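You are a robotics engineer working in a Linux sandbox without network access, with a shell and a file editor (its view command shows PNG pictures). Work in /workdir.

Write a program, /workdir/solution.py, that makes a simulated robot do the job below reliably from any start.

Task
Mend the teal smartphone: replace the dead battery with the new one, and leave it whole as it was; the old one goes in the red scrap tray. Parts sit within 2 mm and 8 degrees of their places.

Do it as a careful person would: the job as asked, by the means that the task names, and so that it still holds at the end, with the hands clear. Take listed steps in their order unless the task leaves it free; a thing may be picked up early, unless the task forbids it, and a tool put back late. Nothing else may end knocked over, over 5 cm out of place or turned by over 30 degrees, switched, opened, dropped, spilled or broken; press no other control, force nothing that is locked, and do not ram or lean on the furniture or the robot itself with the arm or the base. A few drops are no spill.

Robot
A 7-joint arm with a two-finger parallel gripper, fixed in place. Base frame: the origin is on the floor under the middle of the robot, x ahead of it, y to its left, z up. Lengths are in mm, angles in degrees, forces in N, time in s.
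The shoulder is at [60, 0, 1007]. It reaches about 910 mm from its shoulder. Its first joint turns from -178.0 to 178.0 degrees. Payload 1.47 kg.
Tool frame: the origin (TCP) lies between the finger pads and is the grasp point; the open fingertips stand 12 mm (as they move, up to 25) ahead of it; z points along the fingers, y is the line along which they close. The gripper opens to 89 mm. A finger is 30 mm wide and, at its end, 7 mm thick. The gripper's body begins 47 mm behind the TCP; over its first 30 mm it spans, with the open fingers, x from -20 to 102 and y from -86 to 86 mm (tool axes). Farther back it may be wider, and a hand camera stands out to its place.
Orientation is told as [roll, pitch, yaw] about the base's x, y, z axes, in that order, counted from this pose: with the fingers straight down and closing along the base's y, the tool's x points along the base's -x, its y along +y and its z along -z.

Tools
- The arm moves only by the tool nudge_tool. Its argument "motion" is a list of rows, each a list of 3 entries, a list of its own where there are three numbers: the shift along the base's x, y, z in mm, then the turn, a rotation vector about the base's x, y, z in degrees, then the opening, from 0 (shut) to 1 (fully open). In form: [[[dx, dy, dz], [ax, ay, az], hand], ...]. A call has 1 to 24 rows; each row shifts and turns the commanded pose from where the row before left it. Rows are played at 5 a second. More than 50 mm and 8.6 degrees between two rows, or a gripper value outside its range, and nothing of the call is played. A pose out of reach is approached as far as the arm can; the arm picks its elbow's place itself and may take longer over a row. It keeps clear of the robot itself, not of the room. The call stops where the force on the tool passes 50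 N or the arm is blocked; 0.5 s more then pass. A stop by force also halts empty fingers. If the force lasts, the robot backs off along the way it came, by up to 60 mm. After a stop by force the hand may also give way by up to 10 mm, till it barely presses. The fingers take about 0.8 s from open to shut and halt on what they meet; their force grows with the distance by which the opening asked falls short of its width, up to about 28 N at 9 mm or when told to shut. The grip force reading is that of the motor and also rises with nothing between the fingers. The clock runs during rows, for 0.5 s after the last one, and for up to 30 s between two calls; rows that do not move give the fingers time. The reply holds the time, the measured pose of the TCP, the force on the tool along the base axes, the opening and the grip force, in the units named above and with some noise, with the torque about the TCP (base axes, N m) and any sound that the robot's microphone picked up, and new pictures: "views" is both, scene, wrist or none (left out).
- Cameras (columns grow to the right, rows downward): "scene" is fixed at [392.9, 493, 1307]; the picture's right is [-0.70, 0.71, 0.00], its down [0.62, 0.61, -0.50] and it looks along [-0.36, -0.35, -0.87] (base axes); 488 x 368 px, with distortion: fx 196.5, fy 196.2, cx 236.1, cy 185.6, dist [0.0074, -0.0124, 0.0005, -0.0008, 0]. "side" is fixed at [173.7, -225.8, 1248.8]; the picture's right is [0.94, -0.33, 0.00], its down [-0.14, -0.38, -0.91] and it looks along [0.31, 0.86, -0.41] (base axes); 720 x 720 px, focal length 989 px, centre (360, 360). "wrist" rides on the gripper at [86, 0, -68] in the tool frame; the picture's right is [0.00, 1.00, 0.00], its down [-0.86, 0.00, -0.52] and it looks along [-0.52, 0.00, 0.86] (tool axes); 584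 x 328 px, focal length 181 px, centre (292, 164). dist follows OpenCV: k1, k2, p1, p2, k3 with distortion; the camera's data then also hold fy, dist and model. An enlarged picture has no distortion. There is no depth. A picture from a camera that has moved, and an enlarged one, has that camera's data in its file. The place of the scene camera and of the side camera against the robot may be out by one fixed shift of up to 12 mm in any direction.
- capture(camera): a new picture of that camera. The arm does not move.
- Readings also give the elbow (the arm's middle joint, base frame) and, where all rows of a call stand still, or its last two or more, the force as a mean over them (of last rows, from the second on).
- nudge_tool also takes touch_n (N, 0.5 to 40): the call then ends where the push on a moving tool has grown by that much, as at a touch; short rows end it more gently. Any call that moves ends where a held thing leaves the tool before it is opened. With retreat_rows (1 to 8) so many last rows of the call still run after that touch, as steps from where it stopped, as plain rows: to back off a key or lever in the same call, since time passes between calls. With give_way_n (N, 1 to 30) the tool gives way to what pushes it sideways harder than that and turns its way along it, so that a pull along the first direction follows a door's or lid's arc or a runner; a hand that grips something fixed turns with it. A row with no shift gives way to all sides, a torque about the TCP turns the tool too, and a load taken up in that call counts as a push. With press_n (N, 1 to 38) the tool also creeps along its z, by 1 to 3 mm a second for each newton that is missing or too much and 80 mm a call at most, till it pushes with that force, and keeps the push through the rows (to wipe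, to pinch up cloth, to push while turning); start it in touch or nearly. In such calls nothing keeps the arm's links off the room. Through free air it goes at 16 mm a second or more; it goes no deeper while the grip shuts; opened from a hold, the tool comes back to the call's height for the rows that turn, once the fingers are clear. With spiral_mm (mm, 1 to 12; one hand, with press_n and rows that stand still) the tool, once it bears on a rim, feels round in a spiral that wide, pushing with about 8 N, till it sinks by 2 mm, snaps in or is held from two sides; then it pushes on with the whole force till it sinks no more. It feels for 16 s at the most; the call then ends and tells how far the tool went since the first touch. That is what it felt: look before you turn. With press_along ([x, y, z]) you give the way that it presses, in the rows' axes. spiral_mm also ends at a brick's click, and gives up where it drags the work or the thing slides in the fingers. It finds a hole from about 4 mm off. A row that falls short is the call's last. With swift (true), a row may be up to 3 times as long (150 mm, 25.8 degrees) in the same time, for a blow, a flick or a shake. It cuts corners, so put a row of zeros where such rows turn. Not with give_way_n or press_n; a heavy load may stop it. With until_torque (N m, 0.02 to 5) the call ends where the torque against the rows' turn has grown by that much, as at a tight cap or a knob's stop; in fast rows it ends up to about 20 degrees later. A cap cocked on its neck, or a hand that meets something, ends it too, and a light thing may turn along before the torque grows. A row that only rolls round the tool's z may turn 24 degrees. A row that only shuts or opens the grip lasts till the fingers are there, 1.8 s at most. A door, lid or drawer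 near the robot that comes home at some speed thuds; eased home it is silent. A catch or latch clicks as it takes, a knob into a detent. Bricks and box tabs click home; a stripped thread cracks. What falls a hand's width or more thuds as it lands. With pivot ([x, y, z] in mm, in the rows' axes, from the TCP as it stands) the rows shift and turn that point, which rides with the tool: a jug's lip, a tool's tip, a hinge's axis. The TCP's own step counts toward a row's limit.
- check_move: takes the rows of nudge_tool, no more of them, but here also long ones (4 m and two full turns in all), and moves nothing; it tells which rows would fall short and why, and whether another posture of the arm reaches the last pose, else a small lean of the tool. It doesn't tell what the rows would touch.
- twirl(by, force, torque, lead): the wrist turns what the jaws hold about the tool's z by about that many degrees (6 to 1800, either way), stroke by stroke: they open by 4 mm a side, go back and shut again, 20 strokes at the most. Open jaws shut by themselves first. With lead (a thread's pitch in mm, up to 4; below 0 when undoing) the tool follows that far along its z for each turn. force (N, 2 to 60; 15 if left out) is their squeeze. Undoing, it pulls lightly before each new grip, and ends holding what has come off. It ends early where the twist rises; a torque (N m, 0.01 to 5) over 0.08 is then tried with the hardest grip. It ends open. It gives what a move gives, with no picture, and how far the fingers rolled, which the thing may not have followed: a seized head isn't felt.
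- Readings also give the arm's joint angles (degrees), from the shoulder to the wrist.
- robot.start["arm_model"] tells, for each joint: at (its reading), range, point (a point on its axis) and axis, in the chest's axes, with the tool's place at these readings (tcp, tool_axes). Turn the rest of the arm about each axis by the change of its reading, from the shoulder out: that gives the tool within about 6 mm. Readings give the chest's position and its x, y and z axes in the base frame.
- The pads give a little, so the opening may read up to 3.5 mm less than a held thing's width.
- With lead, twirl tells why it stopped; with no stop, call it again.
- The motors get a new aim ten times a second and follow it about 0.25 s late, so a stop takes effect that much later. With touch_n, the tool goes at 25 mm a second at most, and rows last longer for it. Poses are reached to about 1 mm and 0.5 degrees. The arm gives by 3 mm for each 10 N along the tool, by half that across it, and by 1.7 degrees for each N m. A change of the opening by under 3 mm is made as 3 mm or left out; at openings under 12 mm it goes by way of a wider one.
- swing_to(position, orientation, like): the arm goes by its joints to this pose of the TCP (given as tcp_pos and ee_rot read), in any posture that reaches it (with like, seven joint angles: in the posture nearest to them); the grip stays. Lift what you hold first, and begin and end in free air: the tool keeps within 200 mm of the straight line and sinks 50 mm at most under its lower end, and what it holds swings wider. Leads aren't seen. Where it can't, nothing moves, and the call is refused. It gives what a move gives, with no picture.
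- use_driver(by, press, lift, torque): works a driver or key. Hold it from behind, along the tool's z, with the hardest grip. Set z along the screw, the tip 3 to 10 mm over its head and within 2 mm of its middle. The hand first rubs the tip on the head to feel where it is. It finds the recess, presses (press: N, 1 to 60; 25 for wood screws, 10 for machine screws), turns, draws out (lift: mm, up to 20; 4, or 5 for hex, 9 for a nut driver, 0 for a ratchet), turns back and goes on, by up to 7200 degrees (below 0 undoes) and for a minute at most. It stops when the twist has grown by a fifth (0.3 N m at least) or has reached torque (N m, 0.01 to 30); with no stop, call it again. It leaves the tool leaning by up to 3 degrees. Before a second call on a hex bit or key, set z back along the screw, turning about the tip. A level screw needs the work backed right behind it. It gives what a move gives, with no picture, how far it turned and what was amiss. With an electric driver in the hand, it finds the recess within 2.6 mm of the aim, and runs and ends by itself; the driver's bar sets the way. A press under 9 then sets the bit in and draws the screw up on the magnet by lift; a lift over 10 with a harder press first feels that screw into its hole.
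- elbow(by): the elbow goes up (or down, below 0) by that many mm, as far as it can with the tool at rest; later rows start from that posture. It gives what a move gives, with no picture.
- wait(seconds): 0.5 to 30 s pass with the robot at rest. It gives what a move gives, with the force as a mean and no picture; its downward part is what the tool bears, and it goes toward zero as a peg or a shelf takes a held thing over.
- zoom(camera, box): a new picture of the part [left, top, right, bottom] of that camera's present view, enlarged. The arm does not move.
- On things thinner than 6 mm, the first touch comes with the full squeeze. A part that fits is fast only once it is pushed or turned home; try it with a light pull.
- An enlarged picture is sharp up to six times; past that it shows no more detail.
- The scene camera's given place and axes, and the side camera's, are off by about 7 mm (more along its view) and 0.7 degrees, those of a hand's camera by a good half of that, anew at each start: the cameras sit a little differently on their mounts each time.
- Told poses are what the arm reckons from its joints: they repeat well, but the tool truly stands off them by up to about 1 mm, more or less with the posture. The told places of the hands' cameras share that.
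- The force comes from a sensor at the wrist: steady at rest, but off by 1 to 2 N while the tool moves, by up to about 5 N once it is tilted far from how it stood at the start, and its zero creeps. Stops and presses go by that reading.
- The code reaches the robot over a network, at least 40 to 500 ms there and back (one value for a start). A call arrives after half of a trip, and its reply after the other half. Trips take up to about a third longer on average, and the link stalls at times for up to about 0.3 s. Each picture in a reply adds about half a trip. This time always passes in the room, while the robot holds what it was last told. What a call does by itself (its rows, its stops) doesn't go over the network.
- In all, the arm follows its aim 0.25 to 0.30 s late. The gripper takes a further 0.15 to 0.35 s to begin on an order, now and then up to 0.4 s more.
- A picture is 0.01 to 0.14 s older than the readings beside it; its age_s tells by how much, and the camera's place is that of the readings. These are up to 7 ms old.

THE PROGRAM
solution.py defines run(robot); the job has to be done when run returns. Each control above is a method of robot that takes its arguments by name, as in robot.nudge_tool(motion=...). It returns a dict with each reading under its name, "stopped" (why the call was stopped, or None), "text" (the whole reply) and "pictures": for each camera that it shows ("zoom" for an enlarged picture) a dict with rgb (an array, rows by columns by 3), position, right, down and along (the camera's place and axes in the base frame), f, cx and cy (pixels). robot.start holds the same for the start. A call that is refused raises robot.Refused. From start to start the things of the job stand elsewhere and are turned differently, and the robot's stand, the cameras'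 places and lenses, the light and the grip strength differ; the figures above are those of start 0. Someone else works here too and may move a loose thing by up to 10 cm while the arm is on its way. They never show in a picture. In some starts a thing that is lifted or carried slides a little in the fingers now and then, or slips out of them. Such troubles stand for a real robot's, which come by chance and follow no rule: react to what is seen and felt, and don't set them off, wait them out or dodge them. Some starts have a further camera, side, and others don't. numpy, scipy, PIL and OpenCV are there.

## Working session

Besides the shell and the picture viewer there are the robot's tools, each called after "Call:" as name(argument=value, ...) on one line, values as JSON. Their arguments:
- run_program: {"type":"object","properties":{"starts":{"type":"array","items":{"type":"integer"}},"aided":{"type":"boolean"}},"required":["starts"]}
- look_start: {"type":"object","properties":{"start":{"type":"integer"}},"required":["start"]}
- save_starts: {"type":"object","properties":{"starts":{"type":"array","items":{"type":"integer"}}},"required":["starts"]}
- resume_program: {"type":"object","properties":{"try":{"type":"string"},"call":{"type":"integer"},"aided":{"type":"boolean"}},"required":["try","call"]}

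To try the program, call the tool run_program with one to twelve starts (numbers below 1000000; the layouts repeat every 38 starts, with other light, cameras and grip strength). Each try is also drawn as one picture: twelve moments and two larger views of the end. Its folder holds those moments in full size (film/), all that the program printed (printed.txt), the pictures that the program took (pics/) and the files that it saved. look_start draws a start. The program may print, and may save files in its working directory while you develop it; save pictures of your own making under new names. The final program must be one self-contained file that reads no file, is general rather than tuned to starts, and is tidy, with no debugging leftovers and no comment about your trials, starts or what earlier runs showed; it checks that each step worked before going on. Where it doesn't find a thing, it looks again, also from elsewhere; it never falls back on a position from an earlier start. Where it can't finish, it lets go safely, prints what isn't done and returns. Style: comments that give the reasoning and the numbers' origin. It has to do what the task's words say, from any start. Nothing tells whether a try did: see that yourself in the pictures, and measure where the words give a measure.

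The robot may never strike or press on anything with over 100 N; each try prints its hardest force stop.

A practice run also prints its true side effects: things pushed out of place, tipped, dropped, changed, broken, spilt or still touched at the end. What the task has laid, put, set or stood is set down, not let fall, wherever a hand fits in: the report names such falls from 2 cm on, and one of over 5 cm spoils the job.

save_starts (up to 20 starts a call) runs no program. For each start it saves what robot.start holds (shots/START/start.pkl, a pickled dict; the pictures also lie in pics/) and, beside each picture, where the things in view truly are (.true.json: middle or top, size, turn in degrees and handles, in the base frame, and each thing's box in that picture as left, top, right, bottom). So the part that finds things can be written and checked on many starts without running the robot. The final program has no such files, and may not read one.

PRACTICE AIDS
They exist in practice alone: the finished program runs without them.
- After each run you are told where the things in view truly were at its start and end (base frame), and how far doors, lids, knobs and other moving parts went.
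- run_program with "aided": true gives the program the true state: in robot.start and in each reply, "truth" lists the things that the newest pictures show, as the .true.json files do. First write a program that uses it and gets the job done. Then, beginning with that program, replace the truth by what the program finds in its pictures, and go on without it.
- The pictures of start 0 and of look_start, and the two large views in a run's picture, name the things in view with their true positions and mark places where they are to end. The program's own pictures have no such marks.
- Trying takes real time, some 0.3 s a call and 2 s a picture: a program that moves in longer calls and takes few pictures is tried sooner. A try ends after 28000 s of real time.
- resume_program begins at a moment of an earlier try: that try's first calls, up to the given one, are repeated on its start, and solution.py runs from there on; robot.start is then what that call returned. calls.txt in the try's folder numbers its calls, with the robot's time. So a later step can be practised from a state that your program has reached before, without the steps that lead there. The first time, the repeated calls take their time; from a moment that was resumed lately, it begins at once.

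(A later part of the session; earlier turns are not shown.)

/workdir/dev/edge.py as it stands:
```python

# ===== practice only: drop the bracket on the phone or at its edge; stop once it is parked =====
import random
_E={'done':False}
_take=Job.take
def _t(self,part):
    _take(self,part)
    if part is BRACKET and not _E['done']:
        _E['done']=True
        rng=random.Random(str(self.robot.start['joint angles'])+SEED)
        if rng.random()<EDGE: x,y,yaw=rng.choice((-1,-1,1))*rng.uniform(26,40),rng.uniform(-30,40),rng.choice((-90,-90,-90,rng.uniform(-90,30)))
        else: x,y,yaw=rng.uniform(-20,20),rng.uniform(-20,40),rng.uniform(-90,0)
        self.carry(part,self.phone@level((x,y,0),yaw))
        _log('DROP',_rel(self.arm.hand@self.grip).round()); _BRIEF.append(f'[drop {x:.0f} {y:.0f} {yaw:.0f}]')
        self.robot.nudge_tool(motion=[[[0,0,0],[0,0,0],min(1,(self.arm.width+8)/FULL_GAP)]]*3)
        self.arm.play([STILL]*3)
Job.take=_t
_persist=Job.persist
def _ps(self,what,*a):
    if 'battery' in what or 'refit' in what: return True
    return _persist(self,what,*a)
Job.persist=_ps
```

```bash
cd /workdir; sed -n 1,400p src/50_job.py
```

```text
# --------------------------------------------------------------------------
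# The job.
# --------------------------------------------------------------------------

HOVER = 50              # TCP over the phone's top when empty: leaned fingers clear it by 20 mm
HIGH = 140              # from there the camera sees half the mat, and the hand has room to swing
CARRY = 5               # a carried part's underside over the phone's top: 44 mm over the mat
BACK = 30               # parts are put no farther back than this, to keep the hand off the leaflet
SEARCH_RADIUS = 330     # around the phone: out to the mat's corners
MAP_RADIUS = 280        # of the map around the phone; the mat is 510 mm wide
MAP_CELL = 2            # finer than the fingers' play
TRIES = 8               # for each step; a fallen part may take several to lie right again

# Hand poses (see Job.beside) that show the whole mat, each past other sides of the things on it.
LOOKOUTS = [(70, 45, HIGH, 0), (170, -30, HIGH, 0), (30, -110, HIGH, 0), (130, 20, HIGH, -90)]

# Where to aim, off the seat's middle, while a part does not go in: by about its play there.
AIMS = [(0, 0, 0), (0, 0.8, 0), (0, -0.8, 0), (0.8, 0, 0), (-0.8, 0, 0)]


class Job:
    def __init__(self, robot):
        self.robot = robot
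        self.arm = Arm(robot)
        self.phone = None       # the phone's frame
        self.tray = None
        self.views = []         # of the last survey
        self.views_before = []  # and of the one before the last pick
        self.green = None       # a map of where the mat was seen bare
        self.off_mat = None     # and of what lies beyond its border
        self.places = {}        # where each part's upper side was last known to be
        self.face_down = set()
        self.hold = None        # how the held part was taken
        self.grip = None        # its pose in the hand
        self.failed = []        # hand poses at which taking it has not worked

    @property
    def top(self):
        return self.phone[2, 3]

    @property
    def mat(self):
        return self.top - PHONE_HEIGHT

    @property
    def hard_to_get(self):
        """Whether two holds have failed before the one that is being tried."""
        return len(self.failed) > 2

    def seat(self, part):
        return self.phone @ pose(part.seat)

    def gate(self, part):
        return self.seat(part) @ level(*part.gate)

    def beside(self, x, y, z, yaw=0):
        """A pose in the phone's frame, with x counted toward the robot."""
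        side = np.sign(apply(inv(self.phone), self.arm.shoulder)[0])
        return self.phone @ level((side * x, y, z), yaw)

    # ---- Getting to know the bench ----

    def phone_likes(self, view, count):
        """What looks most like the phone, as far out as the arm can work."""
        return search(view, PHONE, self.arm.shoulder, 850, [BENCH + PHONE_HEIGHT], count)

    def spot_phone(self):
        """Looks for the phone from where the hand is. The leaflet's drawings have its colour,
        but no mat around them and not its size, so each candidate's edges are checked."""
        arm = self.arm
        for rough in self.phone_likes(arm.wide_view(), 3):
            view = arm.close_view(apply(rough, COVER.corners(30)))
            heights = rough[2, 3] + np.arange(-60, 61, 20)      # its size tells its height
            guesses = search(view, COVER, rough[:3, 3], 90, heights, 1)[:3]
            T, share = recognise(view, COVER, guesses, (8, 8, 20, 0.5, 0.5, 5))
            if share > 0.6:
                return flat(T)
        return None

    def find_phone(self):
        """Finds the phone, takes the hand there, and balances the camera's colours on the mat."""
        arm = self.arm
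        arm.set_gap(FULL_GAP)
        self.phone = self.spot_phone()
        if self.phone is None:
            # Look again toward what the fixed camera takes for the phone, then to either side.
            scene = self.robot.capture(camera="scene")["pictures"]["scene"]
            hints = self.phone_likes(View(scene, camera_pose(scene)), 1)
            ahead = arm.bearing(hints[0] if hints else arm.hand)
            for bearing in ahead + np.array([0, -15, 15, -35]):
                point = apply(level(arm.shoulder, bearing), (400, 0, 0))
                arm.go(level((*point[:2], arm.hand[2, 3]), yaw_of(arm.hand)))
                self.phone = self.spot_phone()
                if self.phone is not None:
                    break
            else:
                raise Setback("the phone is not to be seen")
        # Come in high, over the phone's lower end and the robot's side, away from the leaflet.
        arm.go(level((*self.beside(80, -40, 0)[:2, 3], arm.hand[2, 3]), yaw_of(arm.hand)))
        # Most of the ring from 100 to 130 mm around the phone is bare mat.
        points = grid(at_height(self.phone, self.mat), 130, 4)
        rgb, seen = self.look_out(0).sample(points)
        ring = seen & (np.linalg.norm(points - points.mean((0, 1)), axis=-1) > 100)
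        greener = rgb[..., 1] / (rgb[..., [0, 2]].mean(-1) + 1)
        mat = ring & (greener > np.median(greener[ring]))
        arm.gains = arm.gains * MAT_RGB / np.median(rgb[mat], axis=0)

    def look_out(self, k):
        """The view from one of the lookouts."""
        self.lift_hand()
        self.arm.go(self.beside(*LOOKOUTS[k]))
        self.arm.untwist()
        return self.arm.wide_view()

    def lift_hand(self):
        """Takes the empty hand up, sets it upright and opens its fingers out of the picture."""
        arm = self.arm
        arm.rise(self.top + HOVER)
        if slope_of(arm.hand) > 5:
            arm.go(flat(arm.hand))
        if arm.gap < FULL_GAP - 3:
            arm.set_gap(FULL_GAP)

    def calibrate(self):
        """The camera sits several mm off its told place. Views of the cover with the hand
        turned and shifted give all of that error but its height; a touch gives the height."""
        arm, hands, seen = self.arm, [], []
        for x, y, yaw in ((0, -45, 0), (0, 0, -45), (0, 0, 45), (25, 0, 0), (0, 0, 0)):
            arm.go(self.beside(x, y, HOVER + 15, yaw))
            view = arm.close_view(apply(self.phone, COVER.corners(14)))
            heights = self.top + np.array([-10, 0, 10])
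            guesses = search(view, COVER, self.phone[:3, 3], 25, heights, 1)
            T, share = recognise(view, COVER, guesses[:2], (8, 8, 15, 1, 1, 5))
            if share > 0.65:
                hands.append(arm.hand)
                seen.append(inv(view.pose) @ fit(view, COVER.edges, T, ANYHOW, 1)[0])
        if len(seen) < 4:
            raise Setback("the cover is not to be made out from close by")
        top = self.touch(self.phone, 25)
        scatter = np.array([0.2, 0.2, 0.3, 0.12, 0.25, 0.2])    # of one fit, in mm and degrees

        def misfit(x):
            """How far each view disagrees with a camera and a phone pose, and how far the
            camera is turned against the half degree that its mount allows."""
            camera, phone = arm.camera @ pose(x[:3], x[3:6]), level((*x[6:8], top), x[8])
            errors = [numbers(inv(phone) @ hand @ camera @ T) for hand, T in zip(hands, seen)]
            return np.r_[np.ravel(errors / scatter), x[3:6] / 0.5]

        x = least_squares(misfit, np.r_[np.zeros(6), self.phone[:2, 3], yaw_of(self.phone)]).x
        if abs(misfit(x)).max() > 15:       # 3 mm or 3 degrees: a fit has taken the wrong edges
            raise Setback("the views of the cover disagree")
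        arm.camera, self.phone = arm.camera @ pose(x[:3], x[3:6]), level((*x[6:8], top), x[8])
        self.places = {part: self.seat(part) for part in (COVER, COIL, BRACKET, DEAD_BATTERY)}

    def touch(self, T, doubt):
        """The height of the surface at a frame's origin, felt with the shut fingers. It may
        be off by the doubt; the last 3 mm above where it should be are gone more slowly."""
        arm, reach = self.arm, finger_reach(0)
        arm.go(at_height(T, max(T[2, 3] + reach + doubt, self.top + HOVER - 10)))
        arm.set_gap(0)
        arm.zero_force()
        if not (arm.feel(shifted(T, (reach + 3) * UP), 2.5)
                or arm.feel(shifted(T, (reach - doubt) * UP), 1.5)):
            raise Setback("there is nothing to be felt where the part should be")
        return arm.hand[2, 3] - reach

    # ---- Finding things ----

    def hover(self, part, T, away_from=(0, 0, 0)):
        """Takes the hand over a part as for the usual hold; turned or nearer where that is out
        of reach, too close to the leaflet, or has the camera where it is not wanted."""
        arm, hold = self.arm, usual_hold(part)
        if abs(arm.joints[2]) > 35:         # the elbow has wandered; it is put right up there
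            self.look_out(0)
        self.lift_hand()
        inward = apply(spin(arm.bearing(T)), (-1, 0, 0))
        for nearer, turn in product(range(0, 200, 20), (0, -90, 90, 180)):
            hand = shifted(flat(T) @ spin(turn) @ hold.hand, nearer * inward)
            hand = at_height(hand, self.top + HOVER)
            # At this height, eyes 60 mm apart see a part from sides some 20 degrees apart.
            apart = math.dist((hand @ arm.camera)[:3, 3], away_from) > 60
            if apart and self.clash(hand, hold.width, self.green) == 0:
                arm.go(hand)
                return
        raise Setback("the hand cannot get over it")

    def measure(self, part, look, guess):
        """A part's exact pose near a close guess, seen with the arm as it is to take it. The
        short reach keeps to the right edges, the long one copes with 2 mm and 8 degrees."""
        self.hover(part, guess)
        view = self.arm.close_view(apply(guess, part.corners(14)))
        return best(fit(view, look.edges, guess, RESTING, reach) for reach in (1.5, 4))

    def merit(self, part, seen):
        """What speaks for a sighting. Edges that only the part's other side has count as half
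        found. Slanted poses have more freedom to fit by chance; large turns are less likely."""
        known = len(seen.look.edges) / max(len(look.edges) for look in part.looks)
        last = self.places.get(part, seen.pose)
        turned = abs(wrap(yaw_of(seen.pose) - yaw_of(last), seen.look.period))
        handicap = 0.05 * (seen.spread == ANYHOW) + turned / 3000       # enough to break a tie
        return known * seen.share + (1 - known) / 2 - handicap

    def sight(self, part, guess):
        """Makes out a part near a guess, however it lies, from two sides. None if not there."""
        merit = partial(self.merit, part)

        def look(radius):
            view = self.arm.close_view(apply(guess, part.corners(radius)))
            found = sightings(view, part, guess[:3, 3], radius, self.mat)
            return view, [seen for seen in found if self.may_lie_at(part, seen.pose)]

        for _ in range(3):          # until it is near the middle of the picture
            self.hover(part, guess)
            first, found = look(45)
            aim, guess = guess, max(found, key=merit).pose if found else guess
            if math.dist(aim[:2, 3], guess[:2, 3]) < 25:
                break
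        self.hover(part, guess, away_from=first.eye)
        second, more = look(25 if found else 45)        # glare may have hidden it from one side
        pairs = chain(zip(found, repeat(second)), zip(more, repeat(first)))
        return max((borne_out(seen, other) for seen, other in pairs), key=merit, default=None)

    def may_lie_at(self, part, T):
        """Rules out the leaflet's drawings, and what is out of reach, in the air, or sunk into
        the mat or the phone. The clamps' jaws and the bench's white edge look like the bracket."""
        middle = T[:3, 3]
        x, y, z = apply(inv(self.phone), middle)
        on_clamp = abs(x) < 12 and 55 < abs(y) < 85
        if part is BRACKET and (on_clamp or self.off_mat[self.cell(middle)]):
            return False
        # The open phone's deepest well is 8 mm deep, which slants the narrowest part by 40 degrees.
        if abs(x) < 27 and abs(y) < 60 and (z < -10 or slope_of(T) > 40):
            return False
        around = grid(flat(T), max(part.size) / 2 + 5, 4).reshape(-1, 3)
        highest = self.ground(around, CLUTTER).max() + 12       # another part adds 8 mm at most
        return (self.mat < middle[2] and apply(T, part.corners())[:, 2].min() < highest
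                and y < LEAFLET + 20 and self.arm.distance(middle) < FARTHEST)

    def changes(self, part):
        """The three places of about a part's size that have changed most since the last pick.
        Only at a thing's true height do all lookouts agree on it, so the votes are squared."""
        layers = np.array([self.map_points() + z * UP for z in range(4, 45, 8)])
        votes = np.mean([[differs(before, now, points) for points in layers]
                         for before, now in zip(self.views_before, self.views)], axis=0)
        blur = math.sqrt(part.size[0] * part.size[1]) / 3 / MAP_CELL
        score = ndimage.gaussian_filter(votes ** 2 * ~self.off_mat, (0, blur, blur))
        for _ in range(3):
            point = layers[np.unravel_index(score.argmax(), score.shape)]
            yield level(point, yaw_of(self.phone))
            score[np.linalg.norm((layers - point)[..., :2], axis=-1) < max(part.size) / 2] = 0

    def candidates(self, part):
        """Places to try: where it last was, where something has changed, then whatever looks
        like it from where the hand is and from each lookout."""
        views = (self.look_out(k) for k in range(len(LOOKOUTS)))
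        if part in self.places:
            yield self.places[part]
            views = chain([self.arm.wide_view()], views)
            if self.views_before:
                yield from (T for T in self.changes(part) if self.may_lie_at(part, T))
        heights = self.mat + part.size[2] + np.array([0, 16, 32])       # mat to open phone
        for view in views:
            for look in part.looks:
                found = search(view, look, self.phone[:3, 3], SEARCH_RADIUS, heights, 4)
                yield from [T for T in found if self.may_lie_at(part, T)][:4]

    def hunt(self, part):
        """The first clear sighting of a part; failing that, the best of all."""
        tried, found = [], []
        for guess in self.candidates(part):
            if all(math.dist(guess[:2, 3], T[:2, 3]) > 15 for T in tried):
                tried.append(guess)
                if seen := self.sight(part, guess):
                    if seen.share > 0.68:
                        return seen
                    found.append(seen)
        if best(found)[1] < 0.52:
            raise Setback("it is not to be seen")
        return best(found)

    def locate(self, part):
        """Finds a part: with one look if it is as it was left, or else by a hunt."""
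        last, share = self.places.get(part), 0
        if last is not None and part not in self.arm.fallen:
            T, share = self.measure(part, part.looks[part in self.face_down], last)
        if share < 0.65:
            T, _, look, *_ = self.hunt(part)
            # A part that looks the same both ways round is taken to have turned the lesser way.
            if last is not None and abs(wrap(yaw_of(T) - yaw_of(last))) > look.period / 2:
                T = T @ spin(180)
            if self.on_mat(part, T):
                T = at_height(flat(T), self.mat + part.size[2])
                self.arm.fallen.discard(part)
            T, _ = best([(T, 0.5), self.measure(part, look, T)])
            (self.face_down.discard if look is part else self.face_down.add)(part)
        self.places[part] = T
        return T

    def on_mat(self, part, T):
        """With an edge on the lowest thing here, the foot plate, a part's middle is 4 mm higher."""
        return T[2, 3] < self.mat + part.size[2] + 2.5 and slope_of(T) < 6

    def see_tray(self, view):
        """Notes where the tray is, if over half of its rim shows."""
        guesses = search(view, TRAY, self.phone[:3, 3], SEARCH_RADIUS, [self.mat + TRAY.size[2]], 2)
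        T, share = recognise(view, TRAY, guesses + [self.tray] * (self.tray is not None), RESTING)
        if share > 0.55:
            self.tray = T
        return share > 0.55

    def see_board(self):
        """The phone's frame as seen now: the arm's reckoning varies by 1 mm with its posture."""
        view = self.arm.close_view(apply(self.phone, list(product((-30, 30), (30, 60), [-4]))))
        T, share = fit(view, BOARD, self.phone, BOLTED, 1.5)
        return T if share > 0.4 else self.phone

    def see_grip(self, part):
        """Measures how the part sits in the fingers. Where it does not look as expected, it
        may have slid or swung further than a fit reaches, so such poses are tried too."""
        expected = self.arm.hand @ self.grip
        view = self.arm.close_view(apply(expected, part.corners(6)))
        T, share = fit(view, part.edges, expected, HELD, 1.5)
        slides = [pose((0, y, z), (swing, 0, 0))
                  for y in (-5, 0, 5) for z in (0, -2.5) for swing in (-14, -7, 0, 7, 14)]
        if share < 0.8:
            other, better = best(fit(view, part.edges, expected @ s, HELD, 3) for s in slides)
            if better > share + 0.2:
                T, share = other, better
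        if share > 0.4:         # the fingers hide a good part of it
            self.grip = inv(self.arm.hand) @ T
        return share > 0.4

    # ---- Room for the parts and the hand ----

    def map_points(self):
        return grid(at_height(self.phone, self.mat), MAP_RADIUS, MAP_CELL)

    def cell(self, points):
        """The map's index for these points."""
        x, y, _ = np.clip(apply(inv(self.phone), points).T, -MAP_RADIUS, MAP_RADIUS) + MAP_RADIUS
        return tuple(np.round(np.array([y, x]) / MAP_CELL).astype(int))

    def bare_mat(self, view):
        return ndimage.median_filter(view.colour_maps(self.map_points())["mat"], 3) > 0

    def survey(self):
        """Maps the mat: what one view finds hidden behind a thing, another shows.
        True if the tray was seen too."""
        self.views = [self.look_out(k) for k in range(3)]
        self.green = np.any([self.bare_mat(view) for view in self.views], axis=0)
        # The floor may look green too; the mat is the green that adjoins the fixture.
        labels, _ = ndimage.label(self.green | self.area(self.phone, *np.add(FIXTURE[0][:2], 30)))
        mat = np.uint8(labels == labels[self.cell(self.phone[:3, 3])])
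        whole = cv2.fillConvexPoly(0 * mat, cv2.convexHull(cv2.findNonZero(mat)), 1)
        self.off_mat = ~ndimage.binary_erosion(whole, iterations=2)
        return any(self.see_tray(view) for view in self.views)

    def area(self, T, width, length):
        """The map's cells under a rectangle around a frame's origin."""
        return (abs(apply(inv(T), self.map_points())[..., :2]) < (width / 2, length / 2)).all(-1)

    def outside_tray(self, points):
        """How far these points lie outside the tray's outline; below 0 if inside."""
        return (abs(apply(inv(self.tray), points)[:, :2]) - np.divide(TRAY.size[:2], 2)).max(1)

    def ground(self, points, loose):
        """How high the tray, the fixture and the leaflet stand under these points.
        Elsewhere there are loose things of the given heights."""
        x, y, _ = apply(inv(self.phone), points).T
        height = np.zeros(len(points)) + loose
        if self.tray is not None:
            outside = self.outside_tray(points)         # its walls are under 5 mm thick
            height = np.select([outside < -5, outside < 1], [TRAY_FLOOR, TRAY.size[2]], height)
        for w, l, h in FIXTURE:
            height[(abs(x) < w / 2 + 0.5) & (abs(y) < l / 2 + 0.5)] = h
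        return self.mat + np.maximum(height, (y - LEAFLET) / 0.7)

    def clash(self, hand, width, bare):
        """How badly the open hand would meet things at a pose: 0 if not at all, about 4
        with a fingertip's corner on something, 30 with a whole fingertip."""
        if not self.arm.reaches(hand):
            return math.inf
        points = apply(hand, hand_points(width + 2 * FINGER_PLAY))
        ground = self.ground(points, CLUTTER * ~bare[self.cell(points)])
        depth = np.maximum(ground - points[:, 2], 0)
        return min(depth.max(), 3) + np.sum(depth ** 2) / 50

    def choose_hold(self, part):
        """The hold with the most room on a part that has just been located."""
        T, upset = self.places[part], self.needs_turning(part)
        off = inv(self.seat(part)) @ T
        if np.linalg.norm(off[:3, 3]) < 3 and slope_of(off) < 3 and not upset:
            return usual_hold(part)
        bare = self.green | self.off_mat | self.bare_mat(self.arm.wide_view())

        def cost(hold):
            """On the scale of a clash. A hold like one that has failed counts as three corners."""
            hand = T @ hold.hand
            askew = (hand[2, 0] / 0.2) ** 2         # a finger that is lower meets the floor
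            again = sum(12 * math.exp(-unlike(hand, other) / 12) for other in self.failed)
```

```bash
cd /workdir; sed -n 400,770p src/50_job.py
```

```text
            again = sum(12 * math.exp(-unlike(hand, other) / 12) for other in self.failed)
            way = slope_of(hand) / 45 + abs(self.arm.last_joint(hand) - self.arm.joints[6]) / 200
            return hold.cost + self.clash(hand, hold.width, bare) + askew + again + way

        holds = all_holds(part)
        if part in self.arm.fallen:     # its pose is too unsure for any hold to be the usual one
            holds = [replace(hold, cost=hold.cost or SECOND_PICK) for hold in holds]
        hold = min(holds + tipping_holds(part) * upset, key=cost)
        if math.isinf(cost(hold)):
            raise Setback("it is out of reach")
        return hold

    def open_mat(self, part):
        """Two maps: where the part may lie, and where the fingers may stand. They may also
        stand beyond the mat's border, and in the room kept for taking the other parts again."""
        for_part, for_fingers = self.green & ~self.off_mat, self.green | self.off_mat
        for other, T in self.places.items():
            if other is not part:
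                kept = self.area(T, other.size[0] + 2 * FINGER_ROOM, 2 * FINGER_HALF_WIDTH)
                for_fingers &= ~self.area(T, *other.size[:2])
                for_part &= for_fingers & ~kept
        return for_part & ~self.area(self.phone, *FIXTURE[0][:2]), for_fingers

    def spots(self, part, near, holds, free):
        """The poses, nearest first, at which a part lies within the free area and the holds
        are well within reach. A turn of 3 degrees counts as 1 mm, the way toward the
        leaflet fourfold."""
        points, (w, l, h) = self.map_points()[::2, ::2], part.size
        back = np.maximum(apply(inv(self.phone), points)[..., 1] - BACK, 0)
        way = np.linalg.norm(points - near[:3, 3], axis=-1) + 3 * back
        found = []
        for yaw in range(0, 360, 15):
            shape = stamp(0, part.tab / 2, w, l + part.tab, yaw + 180, 72, MAP_CELL)
            fits = signal.fftconvolve(~free, shape, "same")[::2, ::2] < 0.5
            heading = yaw_of(self.phone) + yaw
            for hold in holds:
                fits &= self.arm.overreach(spin(heading) @ hold.hand, points) < -12
            cost = way + abs(wrap(heading - yaw_of(near))) / 3
            found += zip(cost[fits], points[fits] + h * UP, repeat(heading))
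        return (level(point, heading) for _, point, heading in sorted(found, key=lambda f: f[0]))

    def free_spot(self, part, near, holds):
        """A place to lay a part, near a pose and with room for these holds. The margin
        around it is cut where room is short; in the end the least cramped place has to do."""
        rooms = [ndimage.distance_transform_edt(free) * MAP_CELL for free in self.open_mat(part)]
        cramped = []
        for margin in (20, 12, 6, 3, 0):
            for_part, for_fingers = (room > margin for room in rooms)
            for spot in self.spots(part, near, holds, for_part):
                clash = sum(self.clash(spot @ hold.hand, hold.width, for_fingers) for hold in holds)
                if clash == 0:
                    return spot
                if margin == 0 and clash < math.inf:
                    cramped.append((spot, -clash))
        if not cramped:
            raise Setback("there is no free place on the mat")
        return best(cramped)[0]

    # ---- Handling ----

    def straddle(self, part, hold, goal):
        """Brings the open fingers down on either side of a part."""
        arm, gap = self.arm, hold.width + 2 * FINGER_PLAY
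        out = unit(UP - goal[2, 0] * goal[:3, 0])       # upward, but with each finger in its plane
        start = shifted(goal, (arm.hand - goal)[2, 3] / out[2] * out)
        arm.set_gap(gap)
        if hold.cost:                   # a large turn is made high up, with the hand upright
            arm.go(flat(arm.hand))
            arm.go(at_height(flat(start), self.top + HIGH))
            arm.untwist()
            arm.go(flat(start))
        arm.go(start)
        above = shifted(goal, (part.depth + 3) * out)
        if arm.feel(above, 5):
            raise Setback("something is in the fingers' way")
        arm.settle(above, (0.45, 0.45, 1))      # in the phone the fingers have about 1 mm to spare
        if hold.cost:
            # The height of a fallen part is less sure, so the fingers feel for the floor. They
            # come back by what they lengthen as they close.
            longer = finger_reach(hold.width) - finger_reach(gap)
            arm.feel(shifted(goal, -(longer + 3) * out), 1.5)
            arm.move(shifted(arm.hand, (longer + 0.6) * out))
        elif not arm.feel(goal, 2) or arm.hand[2, 3] < goal[2, 3] + 1:
            arm.settle(goal, (1, 1, 0.4))
        # It takes 1.5 mm to hold a part by. One that is hemmed in is pinched with less in the
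        # end: even a miss shifts it to where there may be more room.
        if arm.hand[2, 3] > goal[2, 3] + part.depth - 1.5 and not (hold.cost and self.hard_to_get):
            raise Setback("the fingers do not get down beside it")

    def pinch(self, part, hold):
        """Closes the fingers on a part and returns the width that they hold. They stop short
        of it first: a finger caught behind a rib would pull on it with twice the grip force."""
        arm, before = self.arm, self.arm.force
        arm.set_gap(hold.width + 1)
        if np.linalg.norm(arm.force - before) < 12:     # a loose part gives way under far less
            arm.set_gap(0)
            # Taken lengthwise, a battery may have a finger on its tab or beside it.
            for width in (hold.width, hold.width - part.tab * (hold.turn % 180 > 0)):
                # A hold that reads narrow is on an edge only; it has to do if no better one is had.
                if arm.fits(width) and (arm.gap > width - 1 or self.hard_to_get):
                    return width
        arm.set_gap(max(arm.gap, hold.width) + 2 * FINGER_PLAY)
        raise Setback("the fingers do not close on it")

    def drag(self, part):
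        """Draws a part 20 mm toward its most open side, with the shut fingertips on its top.
        Their pads grip it better than it grips what it lies on."""
        arm, T, bare = self.arm, self.places[part], self.green | self.off_mat
        spots = np.vstack([apply(T, k * part.corners()[::2]) for k in (0, 0.4, 0.8)])

        def blocked(way):
            swept = np.vstack([spots + k * way for k in (0.5, 1, 1.5)]) - part.size[2] * UP
            ground = self.ground(swept, CLUTTER * ~bare[self.cell(swept)])
            return np.maximum(ground - swept[:, 2], 0).sum()

        def cost(hand):
            """Only the tray and the fixture count: the fingers stay over loose things."""
            clashes = [self.clash(shifted(hand, k * way), 0, bare | True) for k in (0, 1)]
            return sum(clashes) + math.dist(hand[:2, 3], T[:2, 3]) / 20

        way = min((apply(spin(yaw), (20, 0, 0)) for yaw in range(0, 360, 15)), key=blocked)
        tips = product(spots, yaw_of(self.phone) + np.arange(0, 360, 45), (-12, 0, 12))
        hand = min((level(p, yaw) @ pose((0, y, finger_reach(0))) for p, yaw, y in tips), key=cost)
        arm.go(at_height(hand, arm.hand[2, 3]))
        arm.set_gap(0)
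        if not arm.feel(shifted(hand, 5 * UP), 5) and arm.feel(shifted(hand, -5 * UP), 1.5):
            arm.move(shifted(arm.hand, way), 3, press_n=4)

    def take(self, part):
        """Picks up a part that has just been located."""
        arm, T, hold = self.arm, self.places[part], self.choose_hold(part)
        self.failed.append(T @ hold.hand)
        self.views_before = self.views
        if hold.cost and len(self.failed) % 3 == 0:         # instead of every third pick
            self.drag(part)
            raise Setback("it is hemmed in")
        self.straddle(part, hold, T @ hold.hand)
        width = self.pinch(part, hold)
        T = T @ pose((0, (hold.width - width) / 2, 0))      # the jaws have centred it
        arm.held, arm.width, self.hold, self.grip = part, width, hold, inv(arm.hand) @ T
        # Squeezing frees the clips, so it comes out with no pull to speak of.
        if not arm.move(shifted(arm.hand, 9 * UP), 3, rest=0, touch_n=20):
            arm.set_gap(hold.width + 2 * FINGER_PLAY)
            raise Setback("it does not come away")
        self.failed = []
        arm.fallen.discard(part)
        if self.on_mat(part, T):        # where it lay, and its shadow of 4 mm, is free now
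            w, l, _ = part.size
            self.green |= self.area(T @ pose((0, part.tab / 2, 0)), w + 8, l + part.tab + 8)

    def carry(self, part, T):
        """Takes the held part over a place, no higher than it takes to pass over the phone."""
        arm, goal = self.arm, T @ inv(self.grip)
        way = [goal]
        if self.hold.cost and abs(wrap(yaw_of(goal) - yaw_of(arm.hand))) > 25:
            way = [flat(arm.hand), flat(goal), goal]        # a leaned hand would sweep wide
        body = np.vstack([apply(self.grip, part.corners()), hand_points(arm.width)])
        z = self.top + CARRY - min((body @ hand[2, :3]).min() for hand in [arm.hand] + way)
        try:
            arm.rise(z, 20)
            for hand in way:
                arm.go(at_height(hand, z), 25)
        finally:        # if it has fallen, this is where to look first
            self.places[part] = at_height(flat(arm.hand @ self.grip), self.mat + part.size[2])

    def release(self):
        """Opens the fingers and lifts them clear of the part, which is 8 mm high at most."""
        self.arm.set_gap(self.arm.width + 2 * FINGER_PLAY)
        self.arm.go(shifted(self.arm.hand, 12 * UP), 6)

    def set_down(self, part, T):
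        """Lowers the held part until it touches, and lets go. If that is early, the place is
        taken, unless the part has swung in the fingers and hangs lower than it is thought to."""
        arm = self.arm
        self.carry(part, T)
        sure = self.hold.cost == 0 and self.see_grip(part)
        goal = T @ inv(self.grip)
        slow = shifted(goal, (3.5 if sure else 10) * UP)        # the soonest that it can touch
        if not arm.feel(slow, 5):
            arm.feel(shifted(goal, -4 * UP), 1.5)
        if sure and arm.hand[2, 3] > slow[2, 3]:
            self.green &= np.linalg.norm(self.map_points() - T[:3, 3], axis=-1) > 25
            raise Setback("the place is not free")
        self.release()

    def needs_turning(self, part):
        """Scrap may lie either way up; any other part has to be face up."""
        return part in self.face_down and part is not DEAD_BATTERY

    def put_aside(self, part):
        """Lays the held part on a free place, turning it face up if it was taken for that."""
        arm, tipping = self.arm, self.hold.cost < 0
        at_release = tipped(part, self.hold) if tipping else np.eye(4)
        to_be_tipped = self.needs_turning(part) and not tipping
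        then = tipping_holds(part)[0] if to_be_tipped else usual_hold(part)
        here = arm.hand @ self.grip
        leaving = self.hold.cost == 0 and math.dist(here[:3, 3], self.seat(part)[:3, 3]) < 25
        spot = self.free_spot(part, self.gate(part) if leaving else here,
                              [Hold(at_release @ self.hold.hand, arm.width), then])
        if leaving:
            self.carry(part, self.gate(part))
        self.set_down(part, spot @ at_release)
        self.places[part] = spot
        if self.hold.cost:              # it has to be seen afresh which side is up
            arm.fallen.add(part)
        if not self.on_mat(part, self.locate(part)):
            raise Setback("it does not lie flat on the mat")

    def fetch(self, part):
        """Gets a part that has just been located into the usual hold, face up. One that
        lies too awkwardly for that is first laid out afresh."""
        for _ in range(4):          # free it, turn it over, take it, and one to spare
            self.take(part)
            if self.hold.cost == 0 and not self.needs_turning(part):
                return
            self.put_aside(part)
        raise Setback("it cannot be got into the usual hold")

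    # ---- The steps. Each begins with empty fingers, from whatever a setback has left. ----

    def park(self, part):
        """Lays a part on the mat, unless it lies there already with room for the usual hold."""
        self.survey()
        if not self.on_mat(part, self.locate(part)) or self.choose_hold(part).cost:
            self.take(part)
            self.put_aside(part)

    def in_tray(self, part):
        """Whether all of a part is inside the tray and under its rim, as both are seen now."""
        if not (self.survey() or self.see_tray(self.look_out(3))):
            raise Setback("the tray is not to be seen")
        corners = apply(self.locate(part), part.corners())
        return self.outside_tray(corners).max() < 0 and corners[:, 2].max() < self.tray[2, 3] - 5

    def tray_spot(self, part):
        """The held part in the tray's middle: square to it and across the phone, which keeps
        the camera off the leaflet, or else turned to where the hand has most room."""
        yaw = yaw_of(self.phone) - 90 + wrap(yaw_of(self.tray) - yaw_of(self.phone), 90)
        middle = level((*self.tray[:2, 3], self.mat + TRAY_FLOOR + part.size[2]), yaw)
        turns = sorted(range(-180, 180, 15), key=abs)
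        spots = [middle @ spin(turn) @ pose((0, -part.tab / 2, 0)) for turn in turns]
        hold = self.hold
        return min(spots, key=lambda T: self.clash(T @ hold.hand, hold.width, self.green))

    def scrap(self, part):
        """Lays a part in the tray, unless it is there already."""
        if self.in_tray(part):
            return
        self.fetch(part)
        for _ in range(4):          # the tray may be moved while the hand is on its way
            aim = self.tray[:2, 3]
            self.carry(part, self.tray_spot(part))
            if self.see_tray(self.arm.wide_view()) and math.dist(self.tray[:2, 3], aim) < 10:
                break
        else:
            raise Setback("the tray is not under the hand")
        spot = self.tray_spot(part)
        self.set_down(part, spot)
        self.places[part] = spot
        if not self.in_tray(part):
            raise Setback("it is not in the tray")

    def install(self, part):
        """Takes a part from wherever it is and fits it into the phone."""
        self.survey()
        self.locate(part)
        self.fetch(part)
        self.carry(part, self.gate(part))
        if not any(self.insert(part, aim) for aim in AIMS):
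            raise Setback("it does not go down into its seat")
        self.places[part] = self.seat(part)
        self.release()
        self.check_seat(part)

    def insert(self, part, aim):
        """Lowers the held part into its seat and pushes it home; False if it stays high."""
        arm = self.arm
        # Right over its seat the cover would hide the board.
        self.carry(part, self.seat(part) @ pose((0, -42 if part is COVER else 0, 0)))
        seat = self.see_board() @ pose(part.seat)
        if part is COVER:
            self.carry(part, seat)
        if not self.see_grip(part):
            raise Setback("it is not to be made out in the fingers")
        # The fingertips have 1.2 mm to the floor; a swing of 4 degrees takes 1 mm of that.
        off = self.hold.hand @ self.grip
        if abs(off[1, 3]) > part.room or off[2, 3] > 1 or np.linalg.norm(turn_of(off)) > 4:
            raise Setback("it sits askew in the fingers")
        goal = seat @ pose(aim) @ inv(self.grip)
        above = shifted(goal, (part.size[2] + 1.5) * UP)
        arm.feel(above, 3)
        arm.settle(above, (0.3, 0.3, 1))        # well within the fit's play
        arm.zero_force()
        arm.feel(shifted(goal, 1.5 * UP), 1)
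        return self.press_home(part, goal[2, 3])

    def press_home(self, part, z):
        """Pushes on a part that is home with the TCP at that height. Before its clips catch,
        it stands up to 1.6 mm high; if it is well above that, it is on a rim and is not forced."""
        highest = z + (2.6 if part.snap else 1.2)
        height = self.arm.push(part.snap or SLIDING_FORCE, z - 2, highest)
        return self.arm.snapped or height < highest

    def check_seat(self, part):
        """Sees that the part is in its place, to twice its play, and feels that it is all the
        way down, to half the height at which it would rest on its clips."""
        T = self.locate(part)
        seat = self.seat(part) if part is COVER else self.see_board() @ pose(part.seat)
        off = inv(seat) @ T
        if np.linalg.norm(off[:2, 3]) > 1.6 or abs(wrap(yaw_of(off), part.period)) > 3:
            raise Setback("it is not in its seat")
        limit = self.seat(part)[2, 3] + 0.8
        if self.touch(seat, 5) > limit:
            self.press_home(part, seat[2, 3] + finger_reach(0))
            if self.touch(seat, 5) > limit:
                raise Setback("it stands proud of its seat")

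    def persist(self, what, step, *parts):
        """Does a step, trying again after a setback. False if no try works."""
        for _ in range(TRIES):
            try:
                if self.arm.held:
                    self.put_aside(self.arm.held)
                step(*parts)
                print("Done:", what)
                return True
            except (Setback, self.robot.Refused) as setback:
                print(f"Setback ({what}): {setback}")
        return False

    def stand_clear(self):
        """Takes the hand up, away from everything."""
        if self.phone is not None:
            self.arm.rise(self.top + HIGH)

    def let_go(self):
        """The last resort for a part that cannot be put aside: it is lowered where it is."""
        self.arm.feel(shifted(self.arm.hand, -80 * UP), 2)
        self.arm.set_gap(FULL_GAP)
        self.stand_clear()


def run(robot):
    job = Job(robot)
    # The leaflet's order.
    steps = [
        ("find the phone", job.find_phone),
        ("calibrate the hand camera", job.calibrate),
        ("take off the cover", job.park, COVER),
        ("take out the coil plate", job.park, COIL),
        ("take out the connector bracket", job.park, BRACKET),
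        ("put the dead battery in the scrap tray", job.scrap, DEAD_BATTERY),
        ("fit the new battery", job.install, NEW_BATTERY),
        ("refit the connector bracket", job.install, BRACKET),
        ("refit the coil plate", job.install, COIL),
        ("refit the cover", job.install, COVER),
        ("see that the dead battery is still in the tray", job.scrap, DEAD_BATTERY),
    ]
    for k, step in enumerate(steps):
        if not job.persist(*step):
            print("Not done:", "; ".join(what for what, *_ in steps[k:]))
            break
    if not job.persist("stand clear", job.stand_clear) and job.arm.held:
        with suppress(Setback, robot.Refused):
            job.let_go()
```

```bash
cd /workdir; cat dev/hooks.py; cat dev/lg.sh dev/edgebuild.sh dev/slipbuild.sh; cat dev/ed.py; ls runs | tail -8; diff -r src_v5 src
```

```text
# ===================== development hooks =====================
import functools, sys, time, pickle
np.set_printoptions(precision=2, suppress=True, linewidth=200)
_LOG=[]; _J={}; _BRIEF=[]
_print=print
def _log(*a):
    j=_J.get('job'); t=getattr(j.arm,'t',0) if j else 0
    _LOG.append(f"{t:6.0f} #{_J.get('calls',0):<4}"+' '.join(str(x) for x in a))
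def print(*a):
    _log('>>',*a)
    if not str(a[0]).startswith('Done'): _BRIEF.append(' '.join(map(str,a)))
def _rel(T):
    j=_J['job']
    if T is None: return None
    return numbers(T) if j.phone is None else numbers(inv(j.phone)@T)
def _tr(p):
    t=_J.get('truth',{}).get({'cover':'smartphone cover'}.get(p.name,p.name)); j=_J['job']
    return '' if not t else f"T{apply(inv(j.phone),t['centre']).round().astype(int).tolist()} y{wrap(t['yaw']-45):.0f} t{t.get('tilt',0)}"
class _Proxy:
    def __init__(s,r): s._r=r; s.start=r.start; s.Refused=r.Refused
    def __getattr__(s,n):
        f=getattr(s._r,n)
        def g(**k):
            r=f(**k); _J['calls']=_J.get('calls',0)+1
            if 't' in r: _J['job'].arm.t=r['t']
            if 'elbow' in r: _J.setdefault('joints',[]).append(f"{_J['calls']} {n} {r['tcp_pos']} {r['ee_rot']} {r['joint angles']} {r['elbow']}")
            if r.get('heard'): _log('heard',r['heard'])
            if r.get('stopped') and 'as was asked' not in str(r['stopped']): _log('STOP',r['stopped'])
            if 'out of reach' in r.get('text',''): _log('REACH',[l for l in r['text'].split('\n') if 'out of reach' in l][0][:300],r['joint angles'],r['tcp_pos'],r['ee_rot'])
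            if r.get('truth'):
                t=r['truth']; t=t.get('things',t) if isinstance(t,dict) else t
                for x in t: _J.setdefault('truth',{})[x['name']]=x
            return r
        return g
def _wrap(cls,name,after):
    f=getattr(cls,name)
    @functools.wraps(f)
    def g(self,*a,**k):
        r=f(self,*a,**k); after(self,r,*a,**k); return r
    setattr(cls,name,g)
_fit=fit
def fit(view,edges,guess,spread,reach=4.0):
    T,q=_fit(view,edges,guess,spread,reach); _J.setdefault('q',[]).append(round(float(q),2)); return T,q
def _q():
    q=_J.get('q',[]); _J['q']=[]; return q if len(q)<4 else (q[0],max(q),len(q),q[-1])
_VIEWS=[]
def _keep(arm,v,*a): _VIEWS.append((_J['calls'],arm.hand.copy(),v.pose.copy(),arm.gains.copy()))
_wrap(Arm,'close_view',_keep); _wrap(Arm,'wide_view',_keep)
_wrap(Job,'spot_phone',lambda j,r:_log('spot',None if r is None else numbers(r),_q()))
_wrap(Job,'find_phone',lambda j,r:_log('gains',j.arm.gains))
_wrap(Job,'calibrate',lambda j,r:_log('calib',numbers(j.phone),'cam',numbers(inv(pose((0,86,68),(148.85,0,0)))@j.arm.camera),_q()))
_wrap(Job,'touch',lambda j,r,T,d:_log('touch',round(r-T[2,3],2),'F',j.arm.force-j.arm.tare))
_wrap(Job,'sight',lambda j,r,p,g:_log('sight',p.name,*(['none at',_rel(g)[:3].round()] if r is None else [_rel(r[0]).round(1),'q%.2f m%.2f'%(r[1],j.merit(p,r)),'DOWN'*(r.look is not p)]),'n',len(_J.pop('q',[])),_tr(p)))
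_wrap(Job,'measure',lambda j,r,p,l,g:_log('measure',p.name,_rel(r[0]).round(1),'q%.2f'%r[1],'n',len(_J.pop('q',[])),_tr(p)))
_wrap(Job,'see_tray',lambda j,r,*a:(r or _q()) and r and _log('tray',r,_rel(j.tray),_q()))
_wrap(Job,'free_spot',lambda j,r,p,*a:_log('spot for',p.name,_rel(r)))
_wrap(Job,'see_grip',lambda j,r,p:_log('grip',p.name,numbers(j.hold.hand@j.grip),_q(),j.arm.gap))
_wrap(Job,'take',lambda j,r,p:_log('picked',p.name,numbers(j.hold.hand@j.grip),j.arm.gap))
_wrap(Job,'choose_hold',lambda j,r,p:r.cost and _log('HOLD',p.name,'turn',r.turn,numbers(spin(-r.turn)@r.hand)[[1,3]].round(),'cost %.1f'%r.cost,'slope %.0f'%slope_of(j.places[p]@r.hand)))
_wrap(Job,'straddle',lambda j,r,p,h,g:h.cost and _log('straddle',numbers(inv(g)@j.arm.hand),'F',j.arm.force))
_wrap(Arm,'set_gap',lambda a,r,g:sys._getframe(2).f_code.co_name=='pinch' and _log('  shut',g,a.gap,a.force))
_wrap(Job,'see_board',lambda j,r:_log('board',_rel(r),_q()))
_wrap(Job,'release',lambda j,r:_log('released'))
_wrap(Arm,'settle',lambda a,r,g,t:_log('  settle',numbers(inv(g)@a.hand),'F',a.force))
_play=Arm.play
def _p(self,steps,**o):
    r=_play(self,steps,**o)
    if sys._getframe(1).f_code.co_name=='push':
        j=_J['job']; _log('    push',_rel(self.hand@j.grip if self.held else self.hand)[[0,1,2,5]],'F',(self.force-self.tare)@j.phone[:3,:3])
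    if sys._getframe(1).f_code.co_name=='settle' and _J.get('verbose'):
        _log('    st',numbers(inv(sys._getframe(1).f_locals['goal'])@self.hand))
    return r
Arm.play=_p
_J['verbose']=False
_ls=least_squares
def least_squares(f,x,**k):
    r=_ls(f,x,**k); _log('ba max',abs(r.fun).max().round(1),'rms',r.fun.std().round(2),r.fun.round(1) if _J.get('verbose') else ''); return r
_init=Job.__init__
def _i(self,robot): _J['job']=self; _init(self,robot)
Job.__init__=_i
_run=run
def run(robot):
    t0=time.process_time()
    try: _run(_Proxy(robot))
    finally:
        open('log.txt','w').write('\n'.join(_LOG)+'\n'); open('joints.txt','w').write('\n'.join(_J['joints'])+'\n'); pickle.dump(_VIEWS,open('views.pkl','wb'))
        _print(' | '.join(b.split('): ')[-1] for b,c in zip(_BRIEF,['']+_BRIEF) if b!=c and not(c.startswith('[drop') and 'slipped' in b))[:900],'cpu %.0f'%(time.process_time()-t0))
if hasattr(Job,'drag'):
    _mv=Arm.move
    def _m(self,goal,step=40.0,rest=1,**o):
        if 'press_n' in o: _log('DRAG from',_rel(self.hand).round(1),'to',_rel(goal)[:3].round(1),'F',self.force)
        r=_mv(self,goal,step,rest,**o)
        if 'press_n' in o: _log('DRAG end',_rel(self.hand).round(1),'F',self.force,r)
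        return r
    Arm.move=_m
#!/bin/sh
# lg.sh run start [from to]
d=$(ls -d /workdir/runs/$(printf %03d $1)_start$2)
grep -v -E ' st \[|settle|ba max|  push|board|released|heard|tray True' $d/log.txt | awk -v a=${3:-0} -v b=${4:-99999} '$1>=a && $1<=b' | cut -c1-170
#!/bin/sh
cd /workdir
cat src/*.py dev/hooks.py > solution.py
echo "SEED='$1'; EDGE=$2" >> solution.py
cat dev/edge.py >> solution.py
python3 -m py_compile solution.py
#!/bin/sh
# slipbuild.sh seed chance most lo hi
cd /workdir
cat src/*.py dev/hooks.py > solution.py
echo "SEED='$1'; CHANCE=$2; MOST=$3; OUT=IN=($4,$5); ONLY='$6'" >> solution.py
cat dev/slips.py >> solution.py
python3 -m py_compile solution.py
def edit(p):
    global s,path
    path='/workdir/'+p; s=open(path).read()
def rep(a,b):
    global s
    assert s.count(a)==1,(s.count(a),a)
    s=s.replace(a,b); open(path,'w').write(s)
def between(a,b,new):
    global s
    i=s.index(a); j=s.index(b,i) if b else len(s)
    s=s[:i]+new+s[j:]; open(path,'w').write(s)
052_start23
052_start25
052_start3
052_start4
052_start6
052_start7
052_start8
052_start9
diff -r src_v5/20_parts.py src/20_parts.py
18a19
>     "warm": (40, 62, 0.16, 1, 55),      # steel that mirrors the red tray, and some of the mat
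60a62
>     mirrored: tuple = ()        # further patches for when it lies aslant and mirrors other things
142a145
>     mirrored=(("warm", 0, 0, 36, 12, 1.5), ("warm", 0, 0, 50, 26, -1.5)),
diff -r src_v5/30_vision.py src/30_vision.py
194c194,195
<         slants = search(view, look, centre, radius, heights[1:], 1, SLANTS)[:12]
---
>         aslant = replace(look, patches=[*look.patches, *look.mirrored])
>         slants = search(view, aslant, centre, radius, heights[1:], 1, SLANTS)[:12]
diff -r src_v5/50_job.py src/50_job.py
224,225c224,225
<         """Rules out the leaflet's drawings, and what is out of reach, under the mat's level or
<         in the air. The clamps' jaws and the bench's white edge look like the bracket."""
---
>         """Rules out the leaflet's drawings, and what is out of reach, in the air, or sunk into
>         the mat or the phone. The clamps' jaws and the bench's white edge look like the bracket."""
227c227
<         x, y, _ = apply(inv(self.phone), middle)
---
>         x, y, z = apply(inv(self.phone), middle)
230a231,233
>         # The open phone's deepest well is 8 mm deep, which slants the narrowest part by 40 degrees.
>         if abs(x) < 27 and abs(y) < 60 and (z < -10 or slope_of(T) > 40):
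>             return False
500a504,527
>     def drag(self, part):
>         """Draws a part 20 mm toward its most open side, with the shut fingertips on its top.
>         Their pads grip it better than it grips what it lies on."""
>         arm, T, bare = self.arm, self.places[part], self.green | self.off_mat
>         spots = np.vstack([apply(T, k * part.corners()[::2]) for k in (0, 0.4, 0.8)])
> 
>         def blocked(way):
>             swept = np.vstack([spots + k * way for k in (0.5, 1, 1.5)]) - part.size[2] * UP
>             ground = self.ground(swept, CLUTTER * ~bare[self.cell(swept)])
>             return np.maximum(ground - swept[:, 2], 0).sum()
> 
>         def cost(hand):
>             """Only the tray and the fixture count: the fingers stay over loose things."""
>             clashes = [self.clash(shifted(hand, k * way), 0, bare | True) for k in (0, 1)]
>             return sum(clashes) + math.dist(hand[:2, 3], T[:2, 3]) / 20
> 
>         way = min((apply(spin(yaw), (20, 0, 0)) for yaw in range(0, 360, 15)), key=blocked)
>         tips = product(spots, yaw_of(self.phone) + np.arange(0, 360, 45), (-12, 0, 12))
>         hand = min((level(p, yaw) @ pose((0, y, finger_reach(0))) for p, yaw, y in tips), key=cost)
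>         arm.go(at_height(hand, arm.hand[2, 3]))
>         arm.set_gap(0)
>         if not arm.feel(shifted(hand, 5 * UP), 5) and arm.feel(shifted(hand, -5 * UP), 1.5):
>             arm.move(shifted(arm.hand, way), 3, press_n=4)
> 
505a533,535
>         if hold.cost and len(self.failed) % 3 == 0:         # instead of every third pick
>             self.drag(part)
>             raise Setback("it is hemmed in")
```

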